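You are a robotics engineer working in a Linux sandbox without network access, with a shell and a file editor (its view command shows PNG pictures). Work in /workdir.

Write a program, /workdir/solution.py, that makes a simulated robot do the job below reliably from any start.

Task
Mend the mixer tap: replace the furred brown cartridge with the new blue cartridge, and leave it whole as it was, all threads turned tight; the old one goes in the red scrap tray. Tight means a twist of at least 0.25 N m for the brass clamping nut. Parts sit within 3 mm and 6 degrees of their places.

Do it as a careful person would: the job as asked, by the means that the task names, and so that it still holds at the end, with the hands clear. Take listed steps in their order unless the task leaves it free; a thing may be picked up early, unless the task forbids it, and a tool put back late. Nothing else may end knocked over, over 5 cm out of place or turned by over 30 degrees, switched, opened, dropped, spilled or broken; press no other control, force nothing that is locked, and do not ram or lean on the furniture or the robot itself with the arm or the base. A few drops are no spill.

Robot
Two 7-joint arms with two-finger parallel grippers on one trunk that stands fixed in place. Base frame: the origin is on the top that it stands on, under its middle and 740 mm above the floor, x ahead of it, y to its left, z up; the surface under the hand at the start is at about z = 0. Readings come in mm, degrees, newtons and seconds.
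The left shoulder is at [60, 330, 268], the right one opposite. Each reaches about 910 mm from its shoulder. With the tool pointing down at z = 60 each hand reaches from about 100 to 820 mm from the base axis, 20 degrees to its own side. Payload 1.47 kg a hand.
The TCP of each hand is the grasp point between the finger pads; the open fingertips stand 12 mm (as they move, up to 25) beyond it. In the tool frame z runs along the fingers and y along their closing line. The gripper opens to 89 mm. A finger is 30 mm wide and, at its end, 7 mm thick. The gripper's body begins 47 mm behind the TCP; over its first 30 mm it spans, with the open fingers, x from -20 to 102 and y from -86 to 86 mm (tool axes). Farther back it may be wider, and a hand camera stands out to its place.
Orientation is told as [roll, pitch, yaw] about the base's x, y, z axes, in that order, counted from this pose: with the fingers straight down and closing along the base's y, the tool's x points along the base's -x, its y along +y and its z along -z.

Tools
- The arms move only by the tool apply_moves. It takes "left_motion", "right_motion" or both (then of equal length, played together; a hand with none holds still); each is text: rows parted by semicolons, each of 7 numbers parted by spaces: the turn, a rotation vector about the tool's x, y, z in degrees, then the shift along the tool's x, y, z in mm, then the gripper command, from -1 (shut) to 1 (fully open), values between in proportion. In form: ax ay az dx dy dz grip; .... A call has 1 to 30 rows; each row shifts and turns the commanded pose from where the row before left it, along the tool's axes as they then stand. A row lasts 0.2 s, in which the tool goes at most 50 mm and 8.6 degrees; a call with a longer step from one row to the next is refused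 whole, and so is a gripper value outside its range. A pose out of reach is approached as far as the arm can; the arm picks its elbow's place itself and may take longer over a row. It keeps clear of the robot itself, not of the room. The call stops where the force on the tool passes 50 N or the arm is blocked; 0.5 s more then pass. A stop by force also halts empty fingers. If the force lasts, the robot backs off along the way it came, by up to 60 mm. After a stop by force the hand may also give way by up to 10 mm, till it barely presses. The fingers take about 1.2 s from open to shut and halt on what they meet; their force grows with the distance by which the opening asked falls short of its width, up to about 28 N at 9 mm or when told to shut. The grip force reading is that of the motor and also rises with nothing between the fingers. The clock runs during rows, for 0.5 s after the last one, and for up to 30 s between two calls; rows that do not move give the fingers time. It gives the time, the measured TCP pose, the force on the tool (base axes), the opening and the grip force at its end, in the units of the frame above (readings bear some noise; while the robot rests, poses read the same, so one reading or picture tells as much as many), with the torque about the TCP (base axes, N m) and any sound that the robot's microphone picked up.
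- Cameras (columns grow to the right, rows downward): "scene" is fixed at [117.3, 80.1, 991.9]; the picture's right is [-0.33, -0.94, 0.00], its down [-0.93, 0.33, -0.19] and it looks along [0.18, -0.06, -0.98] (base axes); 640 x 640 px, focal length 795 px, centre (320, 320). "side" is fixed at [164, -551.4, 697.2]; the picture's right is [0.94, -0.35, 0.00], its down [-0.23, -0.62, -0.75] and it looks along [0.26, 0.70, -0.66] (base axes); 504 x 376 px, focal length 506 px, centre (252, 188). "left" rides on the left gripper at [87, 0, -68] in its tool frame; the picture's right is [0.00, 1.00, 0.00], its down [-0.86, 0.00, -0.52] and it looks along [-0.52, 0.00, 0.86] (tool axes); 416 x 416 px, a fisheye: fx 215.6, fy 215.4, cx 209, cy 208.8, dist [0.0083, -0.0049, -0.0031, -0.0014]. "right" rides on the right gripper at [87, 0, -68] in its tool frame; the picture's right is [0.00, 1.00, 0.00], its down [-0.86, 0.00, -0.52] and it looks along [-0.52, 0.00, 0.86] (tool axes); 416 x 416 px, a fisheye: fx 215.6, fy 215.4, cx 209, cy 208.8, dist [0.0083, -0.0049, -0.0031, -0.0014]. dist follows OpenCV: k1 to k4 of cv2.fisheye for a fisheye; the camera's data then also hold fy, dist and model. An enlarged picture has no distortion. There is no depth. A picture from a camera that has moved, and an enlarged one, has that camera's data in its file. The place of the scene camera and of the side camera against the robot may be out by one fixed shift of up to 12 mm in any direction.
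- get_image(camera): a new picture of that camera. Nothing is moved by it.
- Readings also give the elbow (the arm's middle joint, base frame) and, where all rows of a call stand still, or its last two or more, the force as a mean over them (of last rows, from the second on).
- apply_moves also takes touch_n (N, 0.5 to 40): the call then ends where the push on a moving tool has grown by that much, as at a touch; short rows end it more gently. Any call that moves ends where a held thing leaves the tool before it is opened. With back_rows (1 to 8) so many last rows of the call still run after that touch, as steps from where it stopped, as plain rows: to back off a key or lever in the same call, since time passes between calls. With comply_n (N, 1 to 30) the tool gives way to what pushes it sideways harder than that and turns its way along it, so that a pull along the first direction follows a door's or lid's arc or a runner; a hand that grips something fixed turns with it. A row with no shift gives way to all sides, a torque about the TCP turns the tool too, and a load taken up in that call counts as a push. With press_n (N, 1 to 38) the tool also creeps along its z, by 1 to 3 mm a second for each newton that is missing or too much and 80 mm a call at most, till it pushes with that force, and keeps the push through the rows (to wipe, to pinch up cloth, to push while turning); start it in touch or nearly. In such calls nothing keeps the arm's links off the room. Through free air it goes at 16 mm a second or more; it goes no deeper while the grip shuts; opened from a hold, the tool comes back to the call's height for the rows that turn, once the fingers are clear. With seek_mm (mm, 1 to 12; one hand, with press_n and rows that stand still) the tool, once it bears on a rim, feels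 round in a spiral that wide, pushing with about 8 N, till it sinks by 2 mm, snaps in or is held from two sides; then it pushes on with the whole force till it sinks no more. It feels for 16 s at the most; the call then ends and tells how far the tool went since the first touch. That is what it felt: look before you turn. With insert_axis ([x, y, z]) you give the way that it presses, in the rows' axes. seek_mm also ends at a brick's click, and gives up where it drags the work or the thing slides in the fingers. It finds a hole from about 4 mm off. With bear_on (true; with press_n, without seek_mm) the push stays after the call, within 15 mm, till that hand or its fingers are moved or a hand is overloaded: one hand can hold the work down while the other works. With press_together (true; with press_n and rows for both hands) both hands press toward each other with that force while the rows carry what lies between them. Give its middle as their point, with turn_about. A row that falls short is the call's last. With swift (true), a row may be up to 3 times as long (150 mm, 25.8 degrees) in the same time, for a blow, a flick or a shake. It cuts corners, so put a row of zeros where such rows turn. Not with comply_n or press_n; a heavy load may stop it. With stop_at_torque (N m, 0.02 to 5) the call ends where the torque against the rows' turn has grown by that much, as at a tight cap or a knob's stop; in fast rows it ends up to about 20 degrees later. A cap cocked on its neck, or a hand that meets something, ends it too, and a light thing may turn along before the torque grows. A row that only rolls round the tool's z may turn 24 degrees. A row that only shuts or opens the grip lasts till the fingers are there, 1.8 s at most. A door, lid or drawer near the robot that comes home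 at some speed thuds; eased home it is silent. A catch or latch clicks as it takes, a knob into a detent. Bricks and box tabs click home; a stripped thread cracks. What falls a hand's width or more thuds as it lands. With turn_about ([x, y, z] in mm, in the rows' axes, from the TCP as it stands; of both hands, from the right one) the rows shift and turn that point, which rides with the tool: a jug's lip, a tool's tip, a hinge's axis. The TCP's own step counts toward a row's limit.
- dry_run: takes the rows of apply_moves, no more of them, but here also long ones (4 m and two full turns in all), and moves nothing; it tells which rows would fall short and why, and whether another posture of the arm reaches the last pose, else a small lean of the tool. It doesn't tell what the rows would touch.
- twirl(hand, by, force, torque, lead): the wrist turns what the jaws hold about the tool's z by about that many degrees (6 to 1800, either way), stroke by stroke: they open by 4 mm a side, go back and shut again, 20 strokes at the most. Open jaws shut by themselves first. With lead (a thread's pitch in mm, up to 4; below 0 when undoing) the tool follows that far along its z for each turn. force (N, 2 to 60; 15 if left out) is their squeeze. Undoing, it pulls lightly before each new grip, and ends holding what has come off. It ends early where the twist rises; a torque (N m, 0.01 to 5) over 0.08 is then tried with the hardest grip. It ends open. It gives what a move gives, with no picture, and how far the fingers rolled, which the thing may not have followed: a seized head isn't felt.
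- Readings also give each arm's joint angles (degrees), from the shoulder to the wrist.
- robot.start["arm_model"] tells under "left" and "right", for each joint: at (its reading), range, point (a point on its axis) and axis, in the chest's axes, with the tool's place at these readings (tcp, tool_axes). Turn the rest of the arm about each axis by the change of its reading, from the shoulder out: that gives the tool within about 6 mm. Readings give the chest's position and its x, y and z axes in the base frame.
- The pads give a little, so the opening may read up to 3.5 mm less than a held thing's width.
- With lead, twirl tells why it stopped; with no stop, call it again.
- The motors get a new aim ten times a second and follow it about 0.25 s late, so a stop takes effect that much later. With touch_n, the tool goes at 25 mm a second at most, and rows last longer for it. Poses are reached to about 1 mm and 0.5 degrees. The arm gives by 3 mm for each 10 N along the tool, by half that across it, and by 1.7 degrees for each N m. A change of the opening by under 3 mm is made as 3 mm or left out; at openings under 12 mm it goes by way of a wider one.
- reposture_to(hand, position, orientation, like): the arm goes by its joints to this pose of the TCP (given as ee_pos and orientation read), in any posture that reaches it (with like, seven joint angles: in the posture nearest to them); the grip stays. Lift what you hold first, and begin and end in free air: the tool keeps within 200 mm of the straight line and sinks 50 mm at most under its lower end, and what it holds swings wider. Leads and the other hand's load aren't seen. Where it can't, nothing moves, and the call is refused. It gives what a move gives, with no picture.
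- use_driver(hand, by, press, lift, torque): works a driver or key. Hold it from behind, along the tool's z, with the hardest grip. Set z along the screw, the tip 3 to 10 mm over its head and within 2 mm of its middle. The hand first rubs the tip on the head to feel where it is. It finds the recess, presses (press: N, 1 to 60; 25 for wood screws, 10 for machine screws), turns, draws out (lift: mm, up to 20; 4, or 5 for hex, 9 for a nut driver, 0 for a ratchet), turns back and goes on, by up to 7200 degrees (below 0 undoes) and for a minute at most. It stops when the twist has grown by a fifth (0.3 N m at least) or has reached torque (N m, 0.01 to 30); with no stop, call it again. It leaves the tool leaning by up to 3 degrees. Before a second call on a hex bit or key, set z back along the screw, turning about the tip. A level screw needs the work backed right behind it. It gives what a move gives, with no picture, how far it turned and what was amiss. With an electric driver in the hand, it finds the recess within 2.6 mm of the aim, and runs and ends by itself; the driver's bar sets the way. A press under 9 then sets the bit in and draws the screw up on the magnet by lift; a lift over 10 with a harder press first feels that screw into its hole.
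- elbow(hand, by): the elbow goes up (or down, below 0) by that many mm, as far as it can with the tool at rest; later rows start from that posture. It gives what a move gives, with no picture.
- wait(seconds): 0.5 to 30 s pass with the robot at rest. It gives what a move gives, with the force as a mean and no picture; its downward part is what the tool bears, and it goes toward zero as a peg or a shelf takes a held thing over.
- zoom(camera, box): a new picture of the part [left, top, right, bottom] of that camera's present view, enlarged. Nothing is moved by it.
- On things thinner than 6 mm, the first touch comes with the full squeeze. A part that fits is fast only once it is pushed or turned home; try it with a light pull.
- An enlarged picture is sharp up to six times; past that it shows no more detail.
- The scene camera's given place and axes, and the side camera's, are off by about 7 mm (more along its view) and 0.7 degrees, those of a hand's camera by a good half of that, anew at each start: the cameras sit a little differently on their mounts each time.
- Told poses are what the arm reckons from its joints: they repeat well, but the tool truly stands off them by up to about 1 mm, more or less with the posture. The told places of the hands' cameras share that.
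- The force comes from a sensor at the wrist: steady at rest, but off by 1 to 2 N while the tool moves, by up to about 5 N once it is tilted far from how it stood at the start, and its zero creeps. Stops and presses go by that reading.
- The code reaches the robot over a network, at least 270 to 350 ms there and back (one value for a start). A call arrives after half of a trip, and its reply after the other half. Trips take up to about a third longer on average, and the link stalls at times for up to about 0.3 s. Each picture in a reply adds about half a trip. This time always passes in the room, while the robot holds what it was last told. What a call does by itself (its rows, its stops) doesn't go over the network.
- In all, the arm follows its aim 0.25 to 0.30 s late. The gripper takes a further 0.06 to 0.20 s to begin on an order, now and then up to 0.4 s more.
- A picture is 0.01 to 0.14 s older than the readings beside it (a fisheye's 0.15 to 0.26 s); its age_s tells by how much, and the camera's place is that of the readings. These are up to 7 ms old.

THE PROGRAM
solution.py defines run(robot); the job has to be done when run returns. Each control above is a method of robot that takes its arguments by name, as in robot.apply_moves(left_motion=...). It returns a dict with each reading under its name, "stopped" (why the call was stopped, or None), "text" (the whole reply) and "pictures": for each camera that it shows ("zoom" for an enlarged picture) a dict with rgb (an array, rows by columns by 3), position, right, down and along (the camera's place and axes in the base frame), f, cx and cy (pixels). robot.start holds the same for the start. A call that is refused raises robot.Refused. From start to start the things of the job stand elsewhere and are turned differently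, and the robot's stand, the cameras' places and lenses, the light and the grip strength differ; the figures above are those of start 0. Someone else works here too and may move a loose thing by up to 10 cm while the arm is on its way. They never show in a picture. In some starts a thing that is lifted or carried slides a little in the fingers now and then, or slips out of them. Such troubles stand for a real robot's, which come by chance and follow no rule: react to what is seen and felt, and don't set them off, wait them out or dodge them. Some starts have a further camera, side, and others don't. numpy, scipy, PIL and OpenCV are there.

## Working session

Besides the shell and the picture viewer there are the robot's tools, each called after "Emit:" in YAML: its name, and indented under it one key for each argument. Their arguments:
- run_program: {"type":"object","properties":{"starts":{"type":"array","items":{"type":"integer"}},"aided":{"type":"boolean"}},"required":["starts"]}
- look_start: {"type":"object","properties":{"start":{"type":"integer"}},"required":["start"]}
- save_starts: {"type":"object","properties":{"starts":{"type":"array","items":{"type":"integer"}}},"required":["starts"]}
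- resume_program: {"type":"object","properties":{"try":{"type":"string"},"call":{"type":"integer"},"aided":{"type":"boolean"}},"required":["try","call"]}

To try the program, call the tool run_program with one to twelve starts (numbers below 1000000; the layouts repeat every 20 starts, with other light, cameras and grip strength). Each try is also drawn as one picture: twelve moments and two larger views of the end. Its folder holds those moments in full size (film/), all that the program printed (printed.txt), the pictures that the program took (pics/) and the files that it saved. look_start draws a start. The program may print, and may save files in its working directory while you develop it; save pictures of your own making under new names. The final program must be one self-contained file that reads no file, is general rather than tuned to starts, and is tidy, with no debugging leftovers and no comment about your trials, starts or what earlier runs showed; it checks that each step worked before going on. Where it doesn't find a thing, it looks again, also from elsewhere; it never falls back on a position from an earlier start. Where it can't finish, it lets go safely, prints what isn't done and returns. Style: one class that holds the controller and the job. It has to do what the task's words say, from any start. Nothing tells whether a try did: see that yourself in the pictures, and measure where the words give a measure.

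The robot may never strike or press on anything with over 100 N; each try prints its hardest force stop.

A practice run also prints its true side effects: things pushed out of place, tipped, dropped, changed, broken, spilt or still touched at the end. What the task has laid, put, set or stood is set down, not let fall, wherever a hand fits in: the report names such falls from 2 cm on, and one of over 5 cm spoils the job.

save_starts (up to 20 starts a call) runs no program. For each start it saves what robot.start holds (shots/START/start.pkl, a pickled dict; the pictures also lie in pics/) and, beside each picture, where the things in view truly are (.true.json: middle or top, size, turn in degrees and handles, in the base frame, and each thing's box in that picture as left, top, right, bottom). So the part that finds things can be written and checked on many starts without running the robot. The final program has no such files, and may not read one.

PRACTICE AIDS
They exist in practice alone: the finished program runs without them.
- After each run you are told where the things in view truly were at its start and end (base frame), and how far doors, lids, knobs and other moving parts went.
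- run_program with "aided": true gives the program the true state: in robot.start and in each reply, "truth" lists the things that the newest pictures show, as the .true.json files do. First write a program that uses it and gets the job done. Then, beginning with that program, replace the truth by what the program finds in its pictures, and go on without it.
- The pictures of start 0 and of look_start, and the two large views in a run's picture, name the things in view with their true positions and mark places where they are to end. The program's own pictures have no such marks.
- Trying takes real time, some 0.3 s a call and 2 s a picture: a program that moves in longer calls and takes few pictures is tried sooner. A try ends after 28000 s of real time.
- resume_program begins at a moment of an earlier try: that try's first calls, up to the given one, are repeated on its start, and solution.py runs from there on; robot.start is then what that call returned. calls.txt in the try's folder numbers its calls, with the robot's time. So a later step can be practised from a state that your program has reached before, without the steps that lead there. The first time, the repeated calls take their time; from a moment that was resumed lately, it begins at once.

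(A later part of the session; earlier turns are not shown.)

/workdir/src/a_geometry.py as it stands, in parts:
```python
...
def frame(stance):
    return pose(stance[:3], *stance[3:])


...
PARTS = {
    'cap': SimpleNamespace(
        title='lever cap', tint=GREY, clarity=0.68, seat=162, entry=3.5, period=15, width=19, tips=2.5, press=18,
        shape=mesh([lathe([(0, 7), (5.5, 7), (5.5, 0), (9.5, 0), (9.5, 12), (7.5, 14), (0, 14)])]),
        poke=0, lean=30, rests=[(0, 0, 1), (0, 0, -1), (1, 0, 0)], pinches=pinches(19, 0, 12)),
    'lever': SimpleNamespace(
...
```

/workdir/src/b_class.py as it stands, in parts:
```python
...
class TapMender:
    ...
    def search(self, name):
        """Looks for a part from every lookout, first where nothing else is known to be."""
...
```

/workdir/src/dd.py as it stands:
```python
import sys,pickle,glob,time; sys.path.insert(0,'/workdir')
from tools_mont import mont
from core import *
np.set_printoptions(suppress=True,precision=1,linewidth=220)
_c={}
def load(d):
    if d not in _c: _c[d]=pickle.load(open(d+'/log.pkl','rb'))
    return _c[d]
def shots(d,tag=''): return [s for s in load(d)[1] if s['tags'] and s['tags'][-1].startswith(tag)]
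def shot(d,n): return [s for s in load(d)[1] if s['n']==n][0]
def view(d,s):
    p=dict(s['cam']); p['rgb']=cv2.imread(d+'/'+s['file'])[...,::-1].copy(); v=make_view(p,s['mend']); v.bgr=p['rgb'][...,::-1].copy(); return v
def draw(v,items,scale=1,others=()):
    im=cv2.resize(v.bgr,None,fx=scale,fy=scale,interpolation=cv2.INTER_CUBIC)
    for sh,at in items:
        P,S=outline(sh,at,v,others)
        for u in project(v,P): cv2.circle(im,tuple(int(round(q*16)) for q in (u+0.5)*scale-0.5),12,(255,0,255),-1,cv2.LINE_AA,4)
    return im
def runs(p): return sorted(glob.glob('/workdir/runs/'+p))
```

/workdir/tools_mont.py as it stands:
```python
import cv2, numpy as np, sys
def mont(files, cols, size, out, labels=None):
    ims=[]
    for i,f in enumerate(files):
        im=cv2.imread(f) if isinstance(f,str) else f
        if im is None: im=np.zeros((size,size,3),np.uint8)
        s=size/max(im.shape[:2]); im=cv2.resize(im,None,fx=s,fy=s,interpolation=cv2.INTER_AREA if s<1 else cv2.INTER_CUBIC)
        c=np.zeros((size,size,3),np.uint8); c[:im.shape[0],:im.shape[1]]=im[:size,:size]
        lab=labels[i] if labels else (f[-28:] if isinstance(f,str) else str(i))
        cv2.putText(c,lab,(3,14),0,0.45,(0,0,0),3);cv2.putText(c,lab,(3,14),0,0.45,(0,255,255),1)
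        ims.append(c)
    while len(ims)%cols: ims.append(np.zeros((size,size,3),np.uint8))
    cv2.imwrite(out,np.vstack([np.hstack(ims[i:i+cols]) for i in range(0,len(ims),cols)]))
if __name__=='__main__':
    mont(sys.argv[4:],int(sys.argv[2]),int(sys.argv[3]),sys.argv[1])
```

View /workdir/v/a.png

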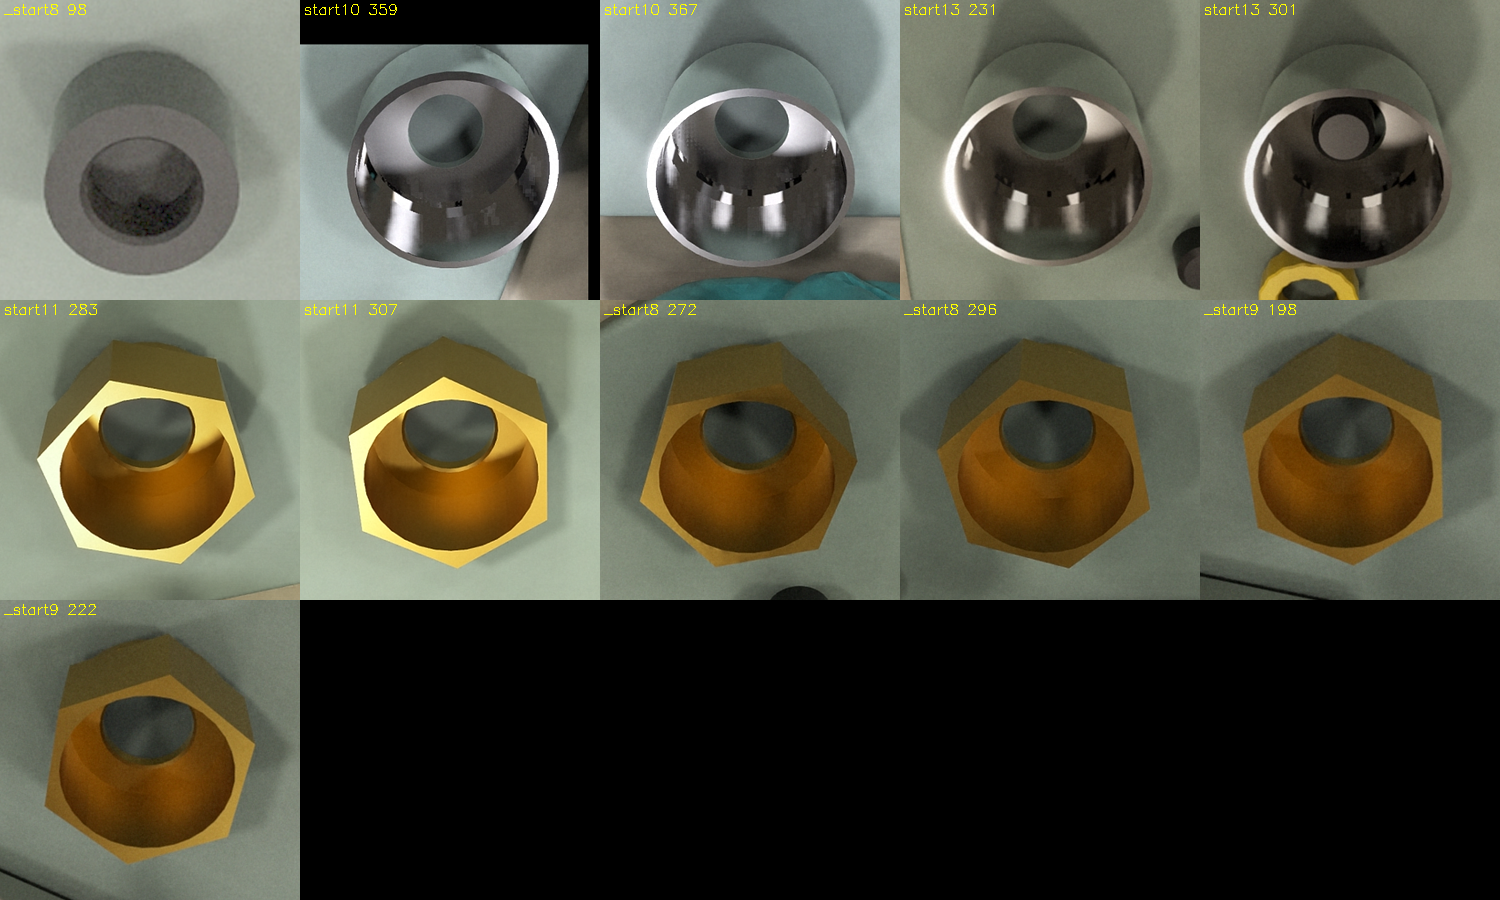

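```bash
cd /workdir; for p in cap lever ring dome nut old; do echo $p; grep -h "find_on_tap $p " runs/020_*/log.txt runs/019_*/log.txt | grep rel | awk '{s=$0; sub(/.*find_on_tap [a-z]* /,"",s); sub(/ at .*/,"",s); printf "%s; ", s}' | tr -s ' '; echo; done; for p in cap lever ring dome nut old new; do echo $p; grep -h "measure_grasp $p True" runs/020_*/log.txt runs/019_*/log.txt | python -c "
import sys,re,numpy as np
R=[]
for l in sys.stdin:
    m=re.search(r'w (\S+) rel \[(.*?)\] tilt (\S+) yaw (\S+) at .*ERR \[(.*?)\]',l)
    if float(m[3])<4: R.append([float(m[1]),*map(float,m[2].split()),float(m[3]),*map(float,m[5].split())])
R=np.array(R); np.set_printoptions(precision=2,suppress=True); print(len(R),R.mean(0),R.std(0))"; done
```

```text
cap
w 0.71 rel [ -0.3 -0.3 161.3]; w 0.68 rel [ -0.8 -0.1 161.6]; w 0.68 rel [ -0.6 0.1 162. ]; w 0.75 rel [ -0. -0.2 161.6]; w 0.68 rel [ -0.7 -0.3 161.7]; w 0.68 rel [ -0.4 -0.9 159.9]; w 0.71 rel [ -0.3 0.2 162. ]; w 0.70 rel [ -0.4 -0.4 161.9]; w 0.68 rel [ -1. 0.1 161.8]; w 0.73 rel [ -0.6 -0.5 162.5]; w 0.66 rel [ -0.8 -0.2 161.7]; w 0.74 rel [ -0.9 -0.3 161.7]; w 0.69 rel [ -1. -0.4 162.2]; w 0.68 rel [ -0.6 -0.1 162. ]; w 0.67 rel [ -0.7 -0.4 162.2]; 
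lever
w 0.65 rel [ -0.3 -0.5 136.6]; w 0.63 rel [ -0.7 -0.2 136.5]; w 0.62 rel [ -1.3 -2. 136.4]; w 0.68 rel [ 0. -0.3 136.4]; w 0.62 rel [ -0.8 -0.7 137. ]; w 0.57 rel [ -5.4 -2.6 137.1]; w 0.62 rel [ -0. -0. 137.]; w 0.58 rel [ -0. -0.2 138.7]; w 0.65 rel [ -0.8 -0.2 136.8]; w 0.63 rel [ -0.7 -0.8 137.8]; w 0.64 rel [ -0.5 -0.3 137.1]; w 0.54 rel [ -0.8 -0.6 136.6]; w 0.55 rel [ -0.3 -0.4 137.1]; w 0.54 rel [ 0.1 -0. 137.8]; w 0.57 rel [ -0.2 -0.2 137.5]; 
ring
w 0.67 rel [ 0. -0.3 122.5]; w 0.68 rel [ -0.1 -0.3 122.4]; w 0.73 rel [ 0. 0. 123.]; w 0.69 rel [ 0. -0.2 122.6]; w 0.66 rel [ -0.2 -0.3 122.6]; w 0.65 rel [ -0.1 0.3 122.7]; w 0.66 rel [ 0.1 -0.6 122.9]; w 0.64 rel [ -0.3 -0.2 122.5]; w 0.66 rel [ -0.3 -0.3 122.8]; w 0.62 rel [ -0.1 0.2 122.4]; w 0.65 rel [ -0. -0.3 122.9]; w 0.60 rel [ 0.1 0.5 122.8]; 
dome
w 0.57 rel [ 0.2 -0.1 81.3]; w 0.55 rel [-0.4 -0.2 80.9]; w 0.48 rel [-1. -0.1 80.6]; w 0.58 rel [-0.2 -0.1 81.1]; w 0.57 rel [-0.4 -0.2 81.2]; w 0.62 rel [ 0.5 0.2 81.9]; w 0.62 rel [-0.6 -0. 81.2]; w 0.60 rel [-0.5 -0. 81.7]; w 0.58 rel [ 0.3 -0.2 81.3]; w 0.49 rel [-0.1 -0. 82.1]; w 0.58 rel [-0.3 -0.1 82.1]; w 0.48 rel [-0.3 -0.1 81.8]; 
nut
w 0.67 rel [-0.3 -0.1 86.2]; w 0.67 rel [-0.1 -0.3 86.3]; w 0.67 rel [-0.2 -0.1 86.6]; w 0.66 rel [-0.2 -0.1 86.6]; w 0.67 rel [-0.4 0. 86.3]; w 0.67 rel [-0.4 -0.1 85.8]; w 0.67 rel [ 0.4 -0.1 86.4]; w 0.67 rel [ 0.4 -0.1 86.3]; w 0.65 rel [ 0.5 -0.2 86.6]; w 0.65 rel [ 0.6 -0.2 86.7]; w 0.65 rel [ 0.6 -0.1 86.2]; w 0.66 rel [-0.1 -0. 86.7]; w 0.65 rel [-0.4 -0.2 86.6]; w 0.64 rel [-0.3 -0.1 86.5]; w 0.61 rel [-0.3 -0.2 86.5]; w 0.66 rel [-0.1 -0. 87. ]; w 0.65 rel [-0.1 -0.1 87. ]; w 0.57 rel [-0.1 -0.4 87. ]; 
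old
w 0.81 rel [-0.9 0.3 74.5]; w 0.79 rel [-1.1 0.4 74.5]; w 0.79 rel [-0.8 0.4 74.5]; w 0.68 rel [-0.3 0. 74.6]; w 0.65 rel [-0.3 -0. 75. ]; 
cap
33 [  0.72  -0.44  -0.   -27.54   0.51  -0.07  -0.11   0.25] [0.03 0.61 0.45 0.61 0.39 0.69 0.81 0.47]
lever
38 [  0.63  -1.02   0.08 -27.87   0.73   0.     1.19   1.02] [0.06 0.73 0.45 0.99 0.47 1.24 8.79 0.72]
ring
27 [  0.7    0.36   0.05 -27.02   0.48   0.48   0.2    0.06] [0.02 0.88 0.36 0.42 0.32 0.59 0.54 0.48]
dome
32 [  0.53  -0.06   0.14 -37.78   0.81   0.17   0.07   0.24] [0.03 0.7  0.41 0.55 0.65 0.62 0.45 0.45]
nut
28 [  0.73   0.1    0.07 -31.76   0.33   0.17   0.02   0.46] [0.02 0.58 0.52 2.   0.13 0.71 0.39 0.42]
old
16 [  0.74   0.82   0.17 -69.28   1.74   1.71  -0.03  -1.36] [0.06 0.62 0.37 0.9  1.02 1.28 0.4  0.98]
new
3 [  0.68   0.17  -0.1  -67.47   0.93  -0.2    0.4    0.37] [0.08 0.96 0.08 0.49 0.09 0.51 0.5  0.33]
```

```bash
cd /workdir; grep -B2 -A8 "\-5.4  *-2.6" runs/020_*/log.txt | cut -c1-220; cd src; cat > o9.py <<'E'
from dd import *
import re,collections
R=collections.defaultdict(list)
for d in runs('020_*')+runs('019_*'):
    L=open(d+'/log.txt').read().split('\n')
    cal=[l for l in L if ' calibrate ' in l][0]; c=np.array(re.findall(r'\[(.*?)\]',cal)[1].split(),float)
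    for l in L:
        if ' measure_tap ' in l and '!!' not in l:
            n=int(l[:4]); s=[x for x in shots(d,'measure_tap') if x['n']<=n][-1]
            t=np.array(re.findall(r'\[(.*?)\]',l)[0].split(),float); w=float(re.search(r' w (\S+)',l)[1])
            top=list(s['stack'])[-1] if s['stack'] else '-'
            top=max(s['stack'],key=lambda k:PARTS[k].seat+PARTS[k].shape.size[2]*(k in('cap','lever'))) if s['stack'] else '-'
            H=frame(s['seen']); e=(t-c)@H[:3,:3]
            R[len(s['stack']),s['held'] or '',round(s['seen'][5]%360/90)%4].append([*e[:2],w])
np.set_printoptions(precision=2)
for k in sorted(R): a=np.array(R[k]); print(k,len(a),'mean',a.mean(0),'sd',a.std(0))
E
python o9.py
```

```text
runs/020_start19/log.txt- 411  == PARKED cap [423.0, 36.0, 17.0] 0
runs/020_start19/log.txt- 414      measure_tap  w 0.52 [301.8 128.7   1.3] yaw 179.7 | true [281.0, 135.0, 52.0] -90.0 (0.6s)
runs/020_start19/log.txt: 416    find_on_tap lever w 0.57 rel [ -5.4  -2.6 137.1] at [279.1 131.7 153.6] tilt 1 | ERR [ 2.1 -3.3  1.6] yaw -0 truetilt 0 age 0 (2.5s)
runs/020_start19/log.txt- 417    choose_grip lever plain True width 41.5 stance [306.8 131.8 166.8  -0.9  -0.7  -0.3] (0.0s)
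runs/020_start19/log.txt- 419  . {'touch_n': 5} [307.3, 132.2, 165.7] [-0.7, -0.4, -0.5] F [-0.7, 0.3, 0.0] Tz 0.01 gap 58.1  
runs/020_start19/log.txt- 421  . {} [307.2, 132.4, 175.8] [-0.6, -0.5, -0.5] F [-0.7, 0.8, -0.9] Tz 0.01 gap 41.6  ['heard: pop']
runs/020_start19/log.txt- 421    set_down lever t 722.0
runs/020_start19/log.txt- 422      landing lever [452.7 127.8  40.1   0.   -5.   -0.4] (0.0s)
runs/020_start19/log.txt- 426      measure_grasp lever True w 0.67 rel [ -1.9   0.2 -28.1] tilt 0.4 yaw -178 at [424.3 127.1 120.4] tilt 5 | ERR [ 1.3 -2.9  1.4] yaw 1 truetilt 4 age 0 (0.7s)
runs/020_start19/log.txt- 427      landing lever [454.7 128.4  40.1   0.   -5.   -0.4] (0.0s)
runs/020_start19/log.txt- 430    . {'touch_n': 3} [454.6, 127.9, 41.3] [0.0, -4.9, -0.3] F [-0.4, 0.4, -0.2] Tz -0.01 gap 41.6 the force on the tool changed by as much 
(0, '', 0) 7 mean [-0.78 -0.44  0.7 ] sd [0.38 0.53 0.04]
(0, 'new', 0) 2 mean [-0.7  -0.2   0.71] sd [0.4  0.2  0.01]
(0, 'old', 0) 15 mean [-0.79 -0.28  0.7 ] sd [0.39 0.33 0.04]
(1, '', 0) 19 mean [-0.19 -0.18  0.69] sd [0.54 0.25 0.05]
(1, 'nut', 3) 17 mean [-0.1  -0.33  0.43] sd [0.37 0.51 0.01]
(2, '', 0) 11 mean [-0.1  -0.13  0.7 ] sd [0.47 0.33 0.04]
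(2, '', 1) 1 mean [-0.3   1.28  0.56] sd [0. 0. 0.]
(2, 'dome', 0) 18 mean [-0.15 -0.2   0.66] sd [0.28 0.33 0.02]
(3, '', 0) 11 mean [-0.35 -0.28  0.67] sd [0.61 0.31 0.04]
(3, '', 1) 1 mean [-0.29  0.13  0.57] sd [0. 0. 0.]
(3, 'ring', 0) 18 mean [-0.24 -0.14  0.69] sd [0.29 0.36 0.02]
(4, '', 0) 13 mean [-0.6  -0.84  0.69] sd [0.51 1.61 0.06]
(4, '', 1) 2 mean [-1.85  0.76  0.42] sd [0.01 0.02 0.02]
(4, 'lever', 0) 20 mean [-0.51 -0.24  0.67] sd [0.45 0.4  0.1 ]
(5, '', 0) 15 mean [-0.41 -0.25  0.65] sd [0.63 0.25 0.05]
(5, 'cap', 0) 17 mean [-0.4  -0.17  0.65] sd [0.23 0.29 0.04]
(6, '', 0) 2 mean [-0.45 -0.    0.67] sd [0.05 0.2  0.01]
```

```bash
cd /workdir; python tools_mont.py v/a.png 4 450 $(ls runs/020_start11/01[1-4]*examine*.png) runs/020_start19/0414*.png; cd src; python - <<'E'
from dd import *
for s in (19,3,0):
    c,_=load('/workdir/runs/020_start%d'%s)
    for x in c[:14]:
        if x[1] in('apply_moves','reposture_to'): print(s,x[0],x[3]['left_ee_pos'],x[3]['left_joint angles'])
c,_=load('/workdir/runs/020_start19'); print(c[412][3]['left_joint angles'])
E
```

```text
19 1 [383.0, 258.7, 341.2] [82.3, -48.5, -44.1, 122.7, -31.6, 95.5, -133.9]
19 2 [382.6, 258.5, 420.5] [84.0, -42.3, -41.0, 107.6, -27.2, 105.1, -136.7]
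19 3 [369.7, 109.9, 339.9] [93.1, -29.2, -44.2, 116.7, -20.0, 85.6, -125.8]
19 5 [296.0, 131.3, 224.7] [87.4, -42.6, -39.4, 145.3, -27.0, 72.2, -115.1]
19 7 [296.3, 131.7, 225.0] [64.3, -34.7, -21.1, 146.5, -12.9, 66.7, -27.7]
19 9 [296.2, 131.6, 225.2] [42.0, -32.1, -1.7, 146.7, -1.0, 65.4, 61.0]
19 11 [296.2, 131.9, 235.5] [45.0, -22.6, -14.3, 136.8, 10.5, 77.5, 48.7]
19 13 [335.8, 131.3, 259.9] [60.2, -19.3, -27.3, 127.9, 1.9, 80.1, -45.3]
3 1 [397.5, 235.8, 337.8] [53.3, -29.2, -28.7, 122.4, -13.5, 83.9, -150.8]
3 2 [397.7, 235.9, 419.9] [54.0, -25.6, -27.3, 106.4, -11.4, 96.5, -152.3]
3 3 [369.7, 110.1, 339.4] [57.9, -20.3, -18.5, 117.7, -6.3, 81.7, -138.7]
3 5 [259.1, 84.1, 224.7] [61.9, -30.7, -9.7, 145.5, -5.4, 65.0, -124.1]
3 7 [259.5, 84.3, 224.9] [41.1, -30.6, 8.7, 145.5, 4.9, 65.0, -33.5]
3 9 [258.8, 84.2, 224.8] [19.9, -34.1, 27.1, 144.9, 16.0, 67.2, 56.4]
3 11 [259.6, 84.1, 235.5] [19.2, -23.6, 17.3, 137.2, 23.3, 78.6, 46.9]
3 13 [299.0, 84.2, 259.9] [32.5, -18.0, 5.1, 128.9, 12.8, 79.5, -46.5]
0 1 [374.3, 272.6, 408.8] [70.9, -40.3, -36.2, 112.2, -22.9, 101.1, -142.9]
0 2 [374.1, 272.7, 420.0] [71.1, -39.4, -35.9, 109.9, -22.5, 102.6, -143.3]
0 3 [370.2, 110.1, 339.6] [79.3, -24.2, -35.0, 117.3, -13.8, 83.2, -131.5]
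0 5 [305.7, 135.6, 225.6] [73.8, -36.6, -30.5, 145.4, -19.1, 68.2, -124.1]
0 7 [306.1, 135.6, 225.5] [52.9, -31.7, -12.8, 145.7, -7.3, 65.7, -34.9]
0 9 [306.1, 135.7, 226.0] [32.1, -31.2, 5.3, 145.8, 3.3, 65.2, 55.3]
0 11 [305.5, 135.0, 235.4] [32.3, -20.4, -4.1, 135.4, 13.6, 78.6, 44.2]
0 13 [346.2, 135.4, 260.0] [46.3, -16.2, -16.5, 126.5, 5.4, 80.5, -50.5]
[133.1, 5.3, -98.7, 118.1, -174.2, -62.8, 31.3]
```

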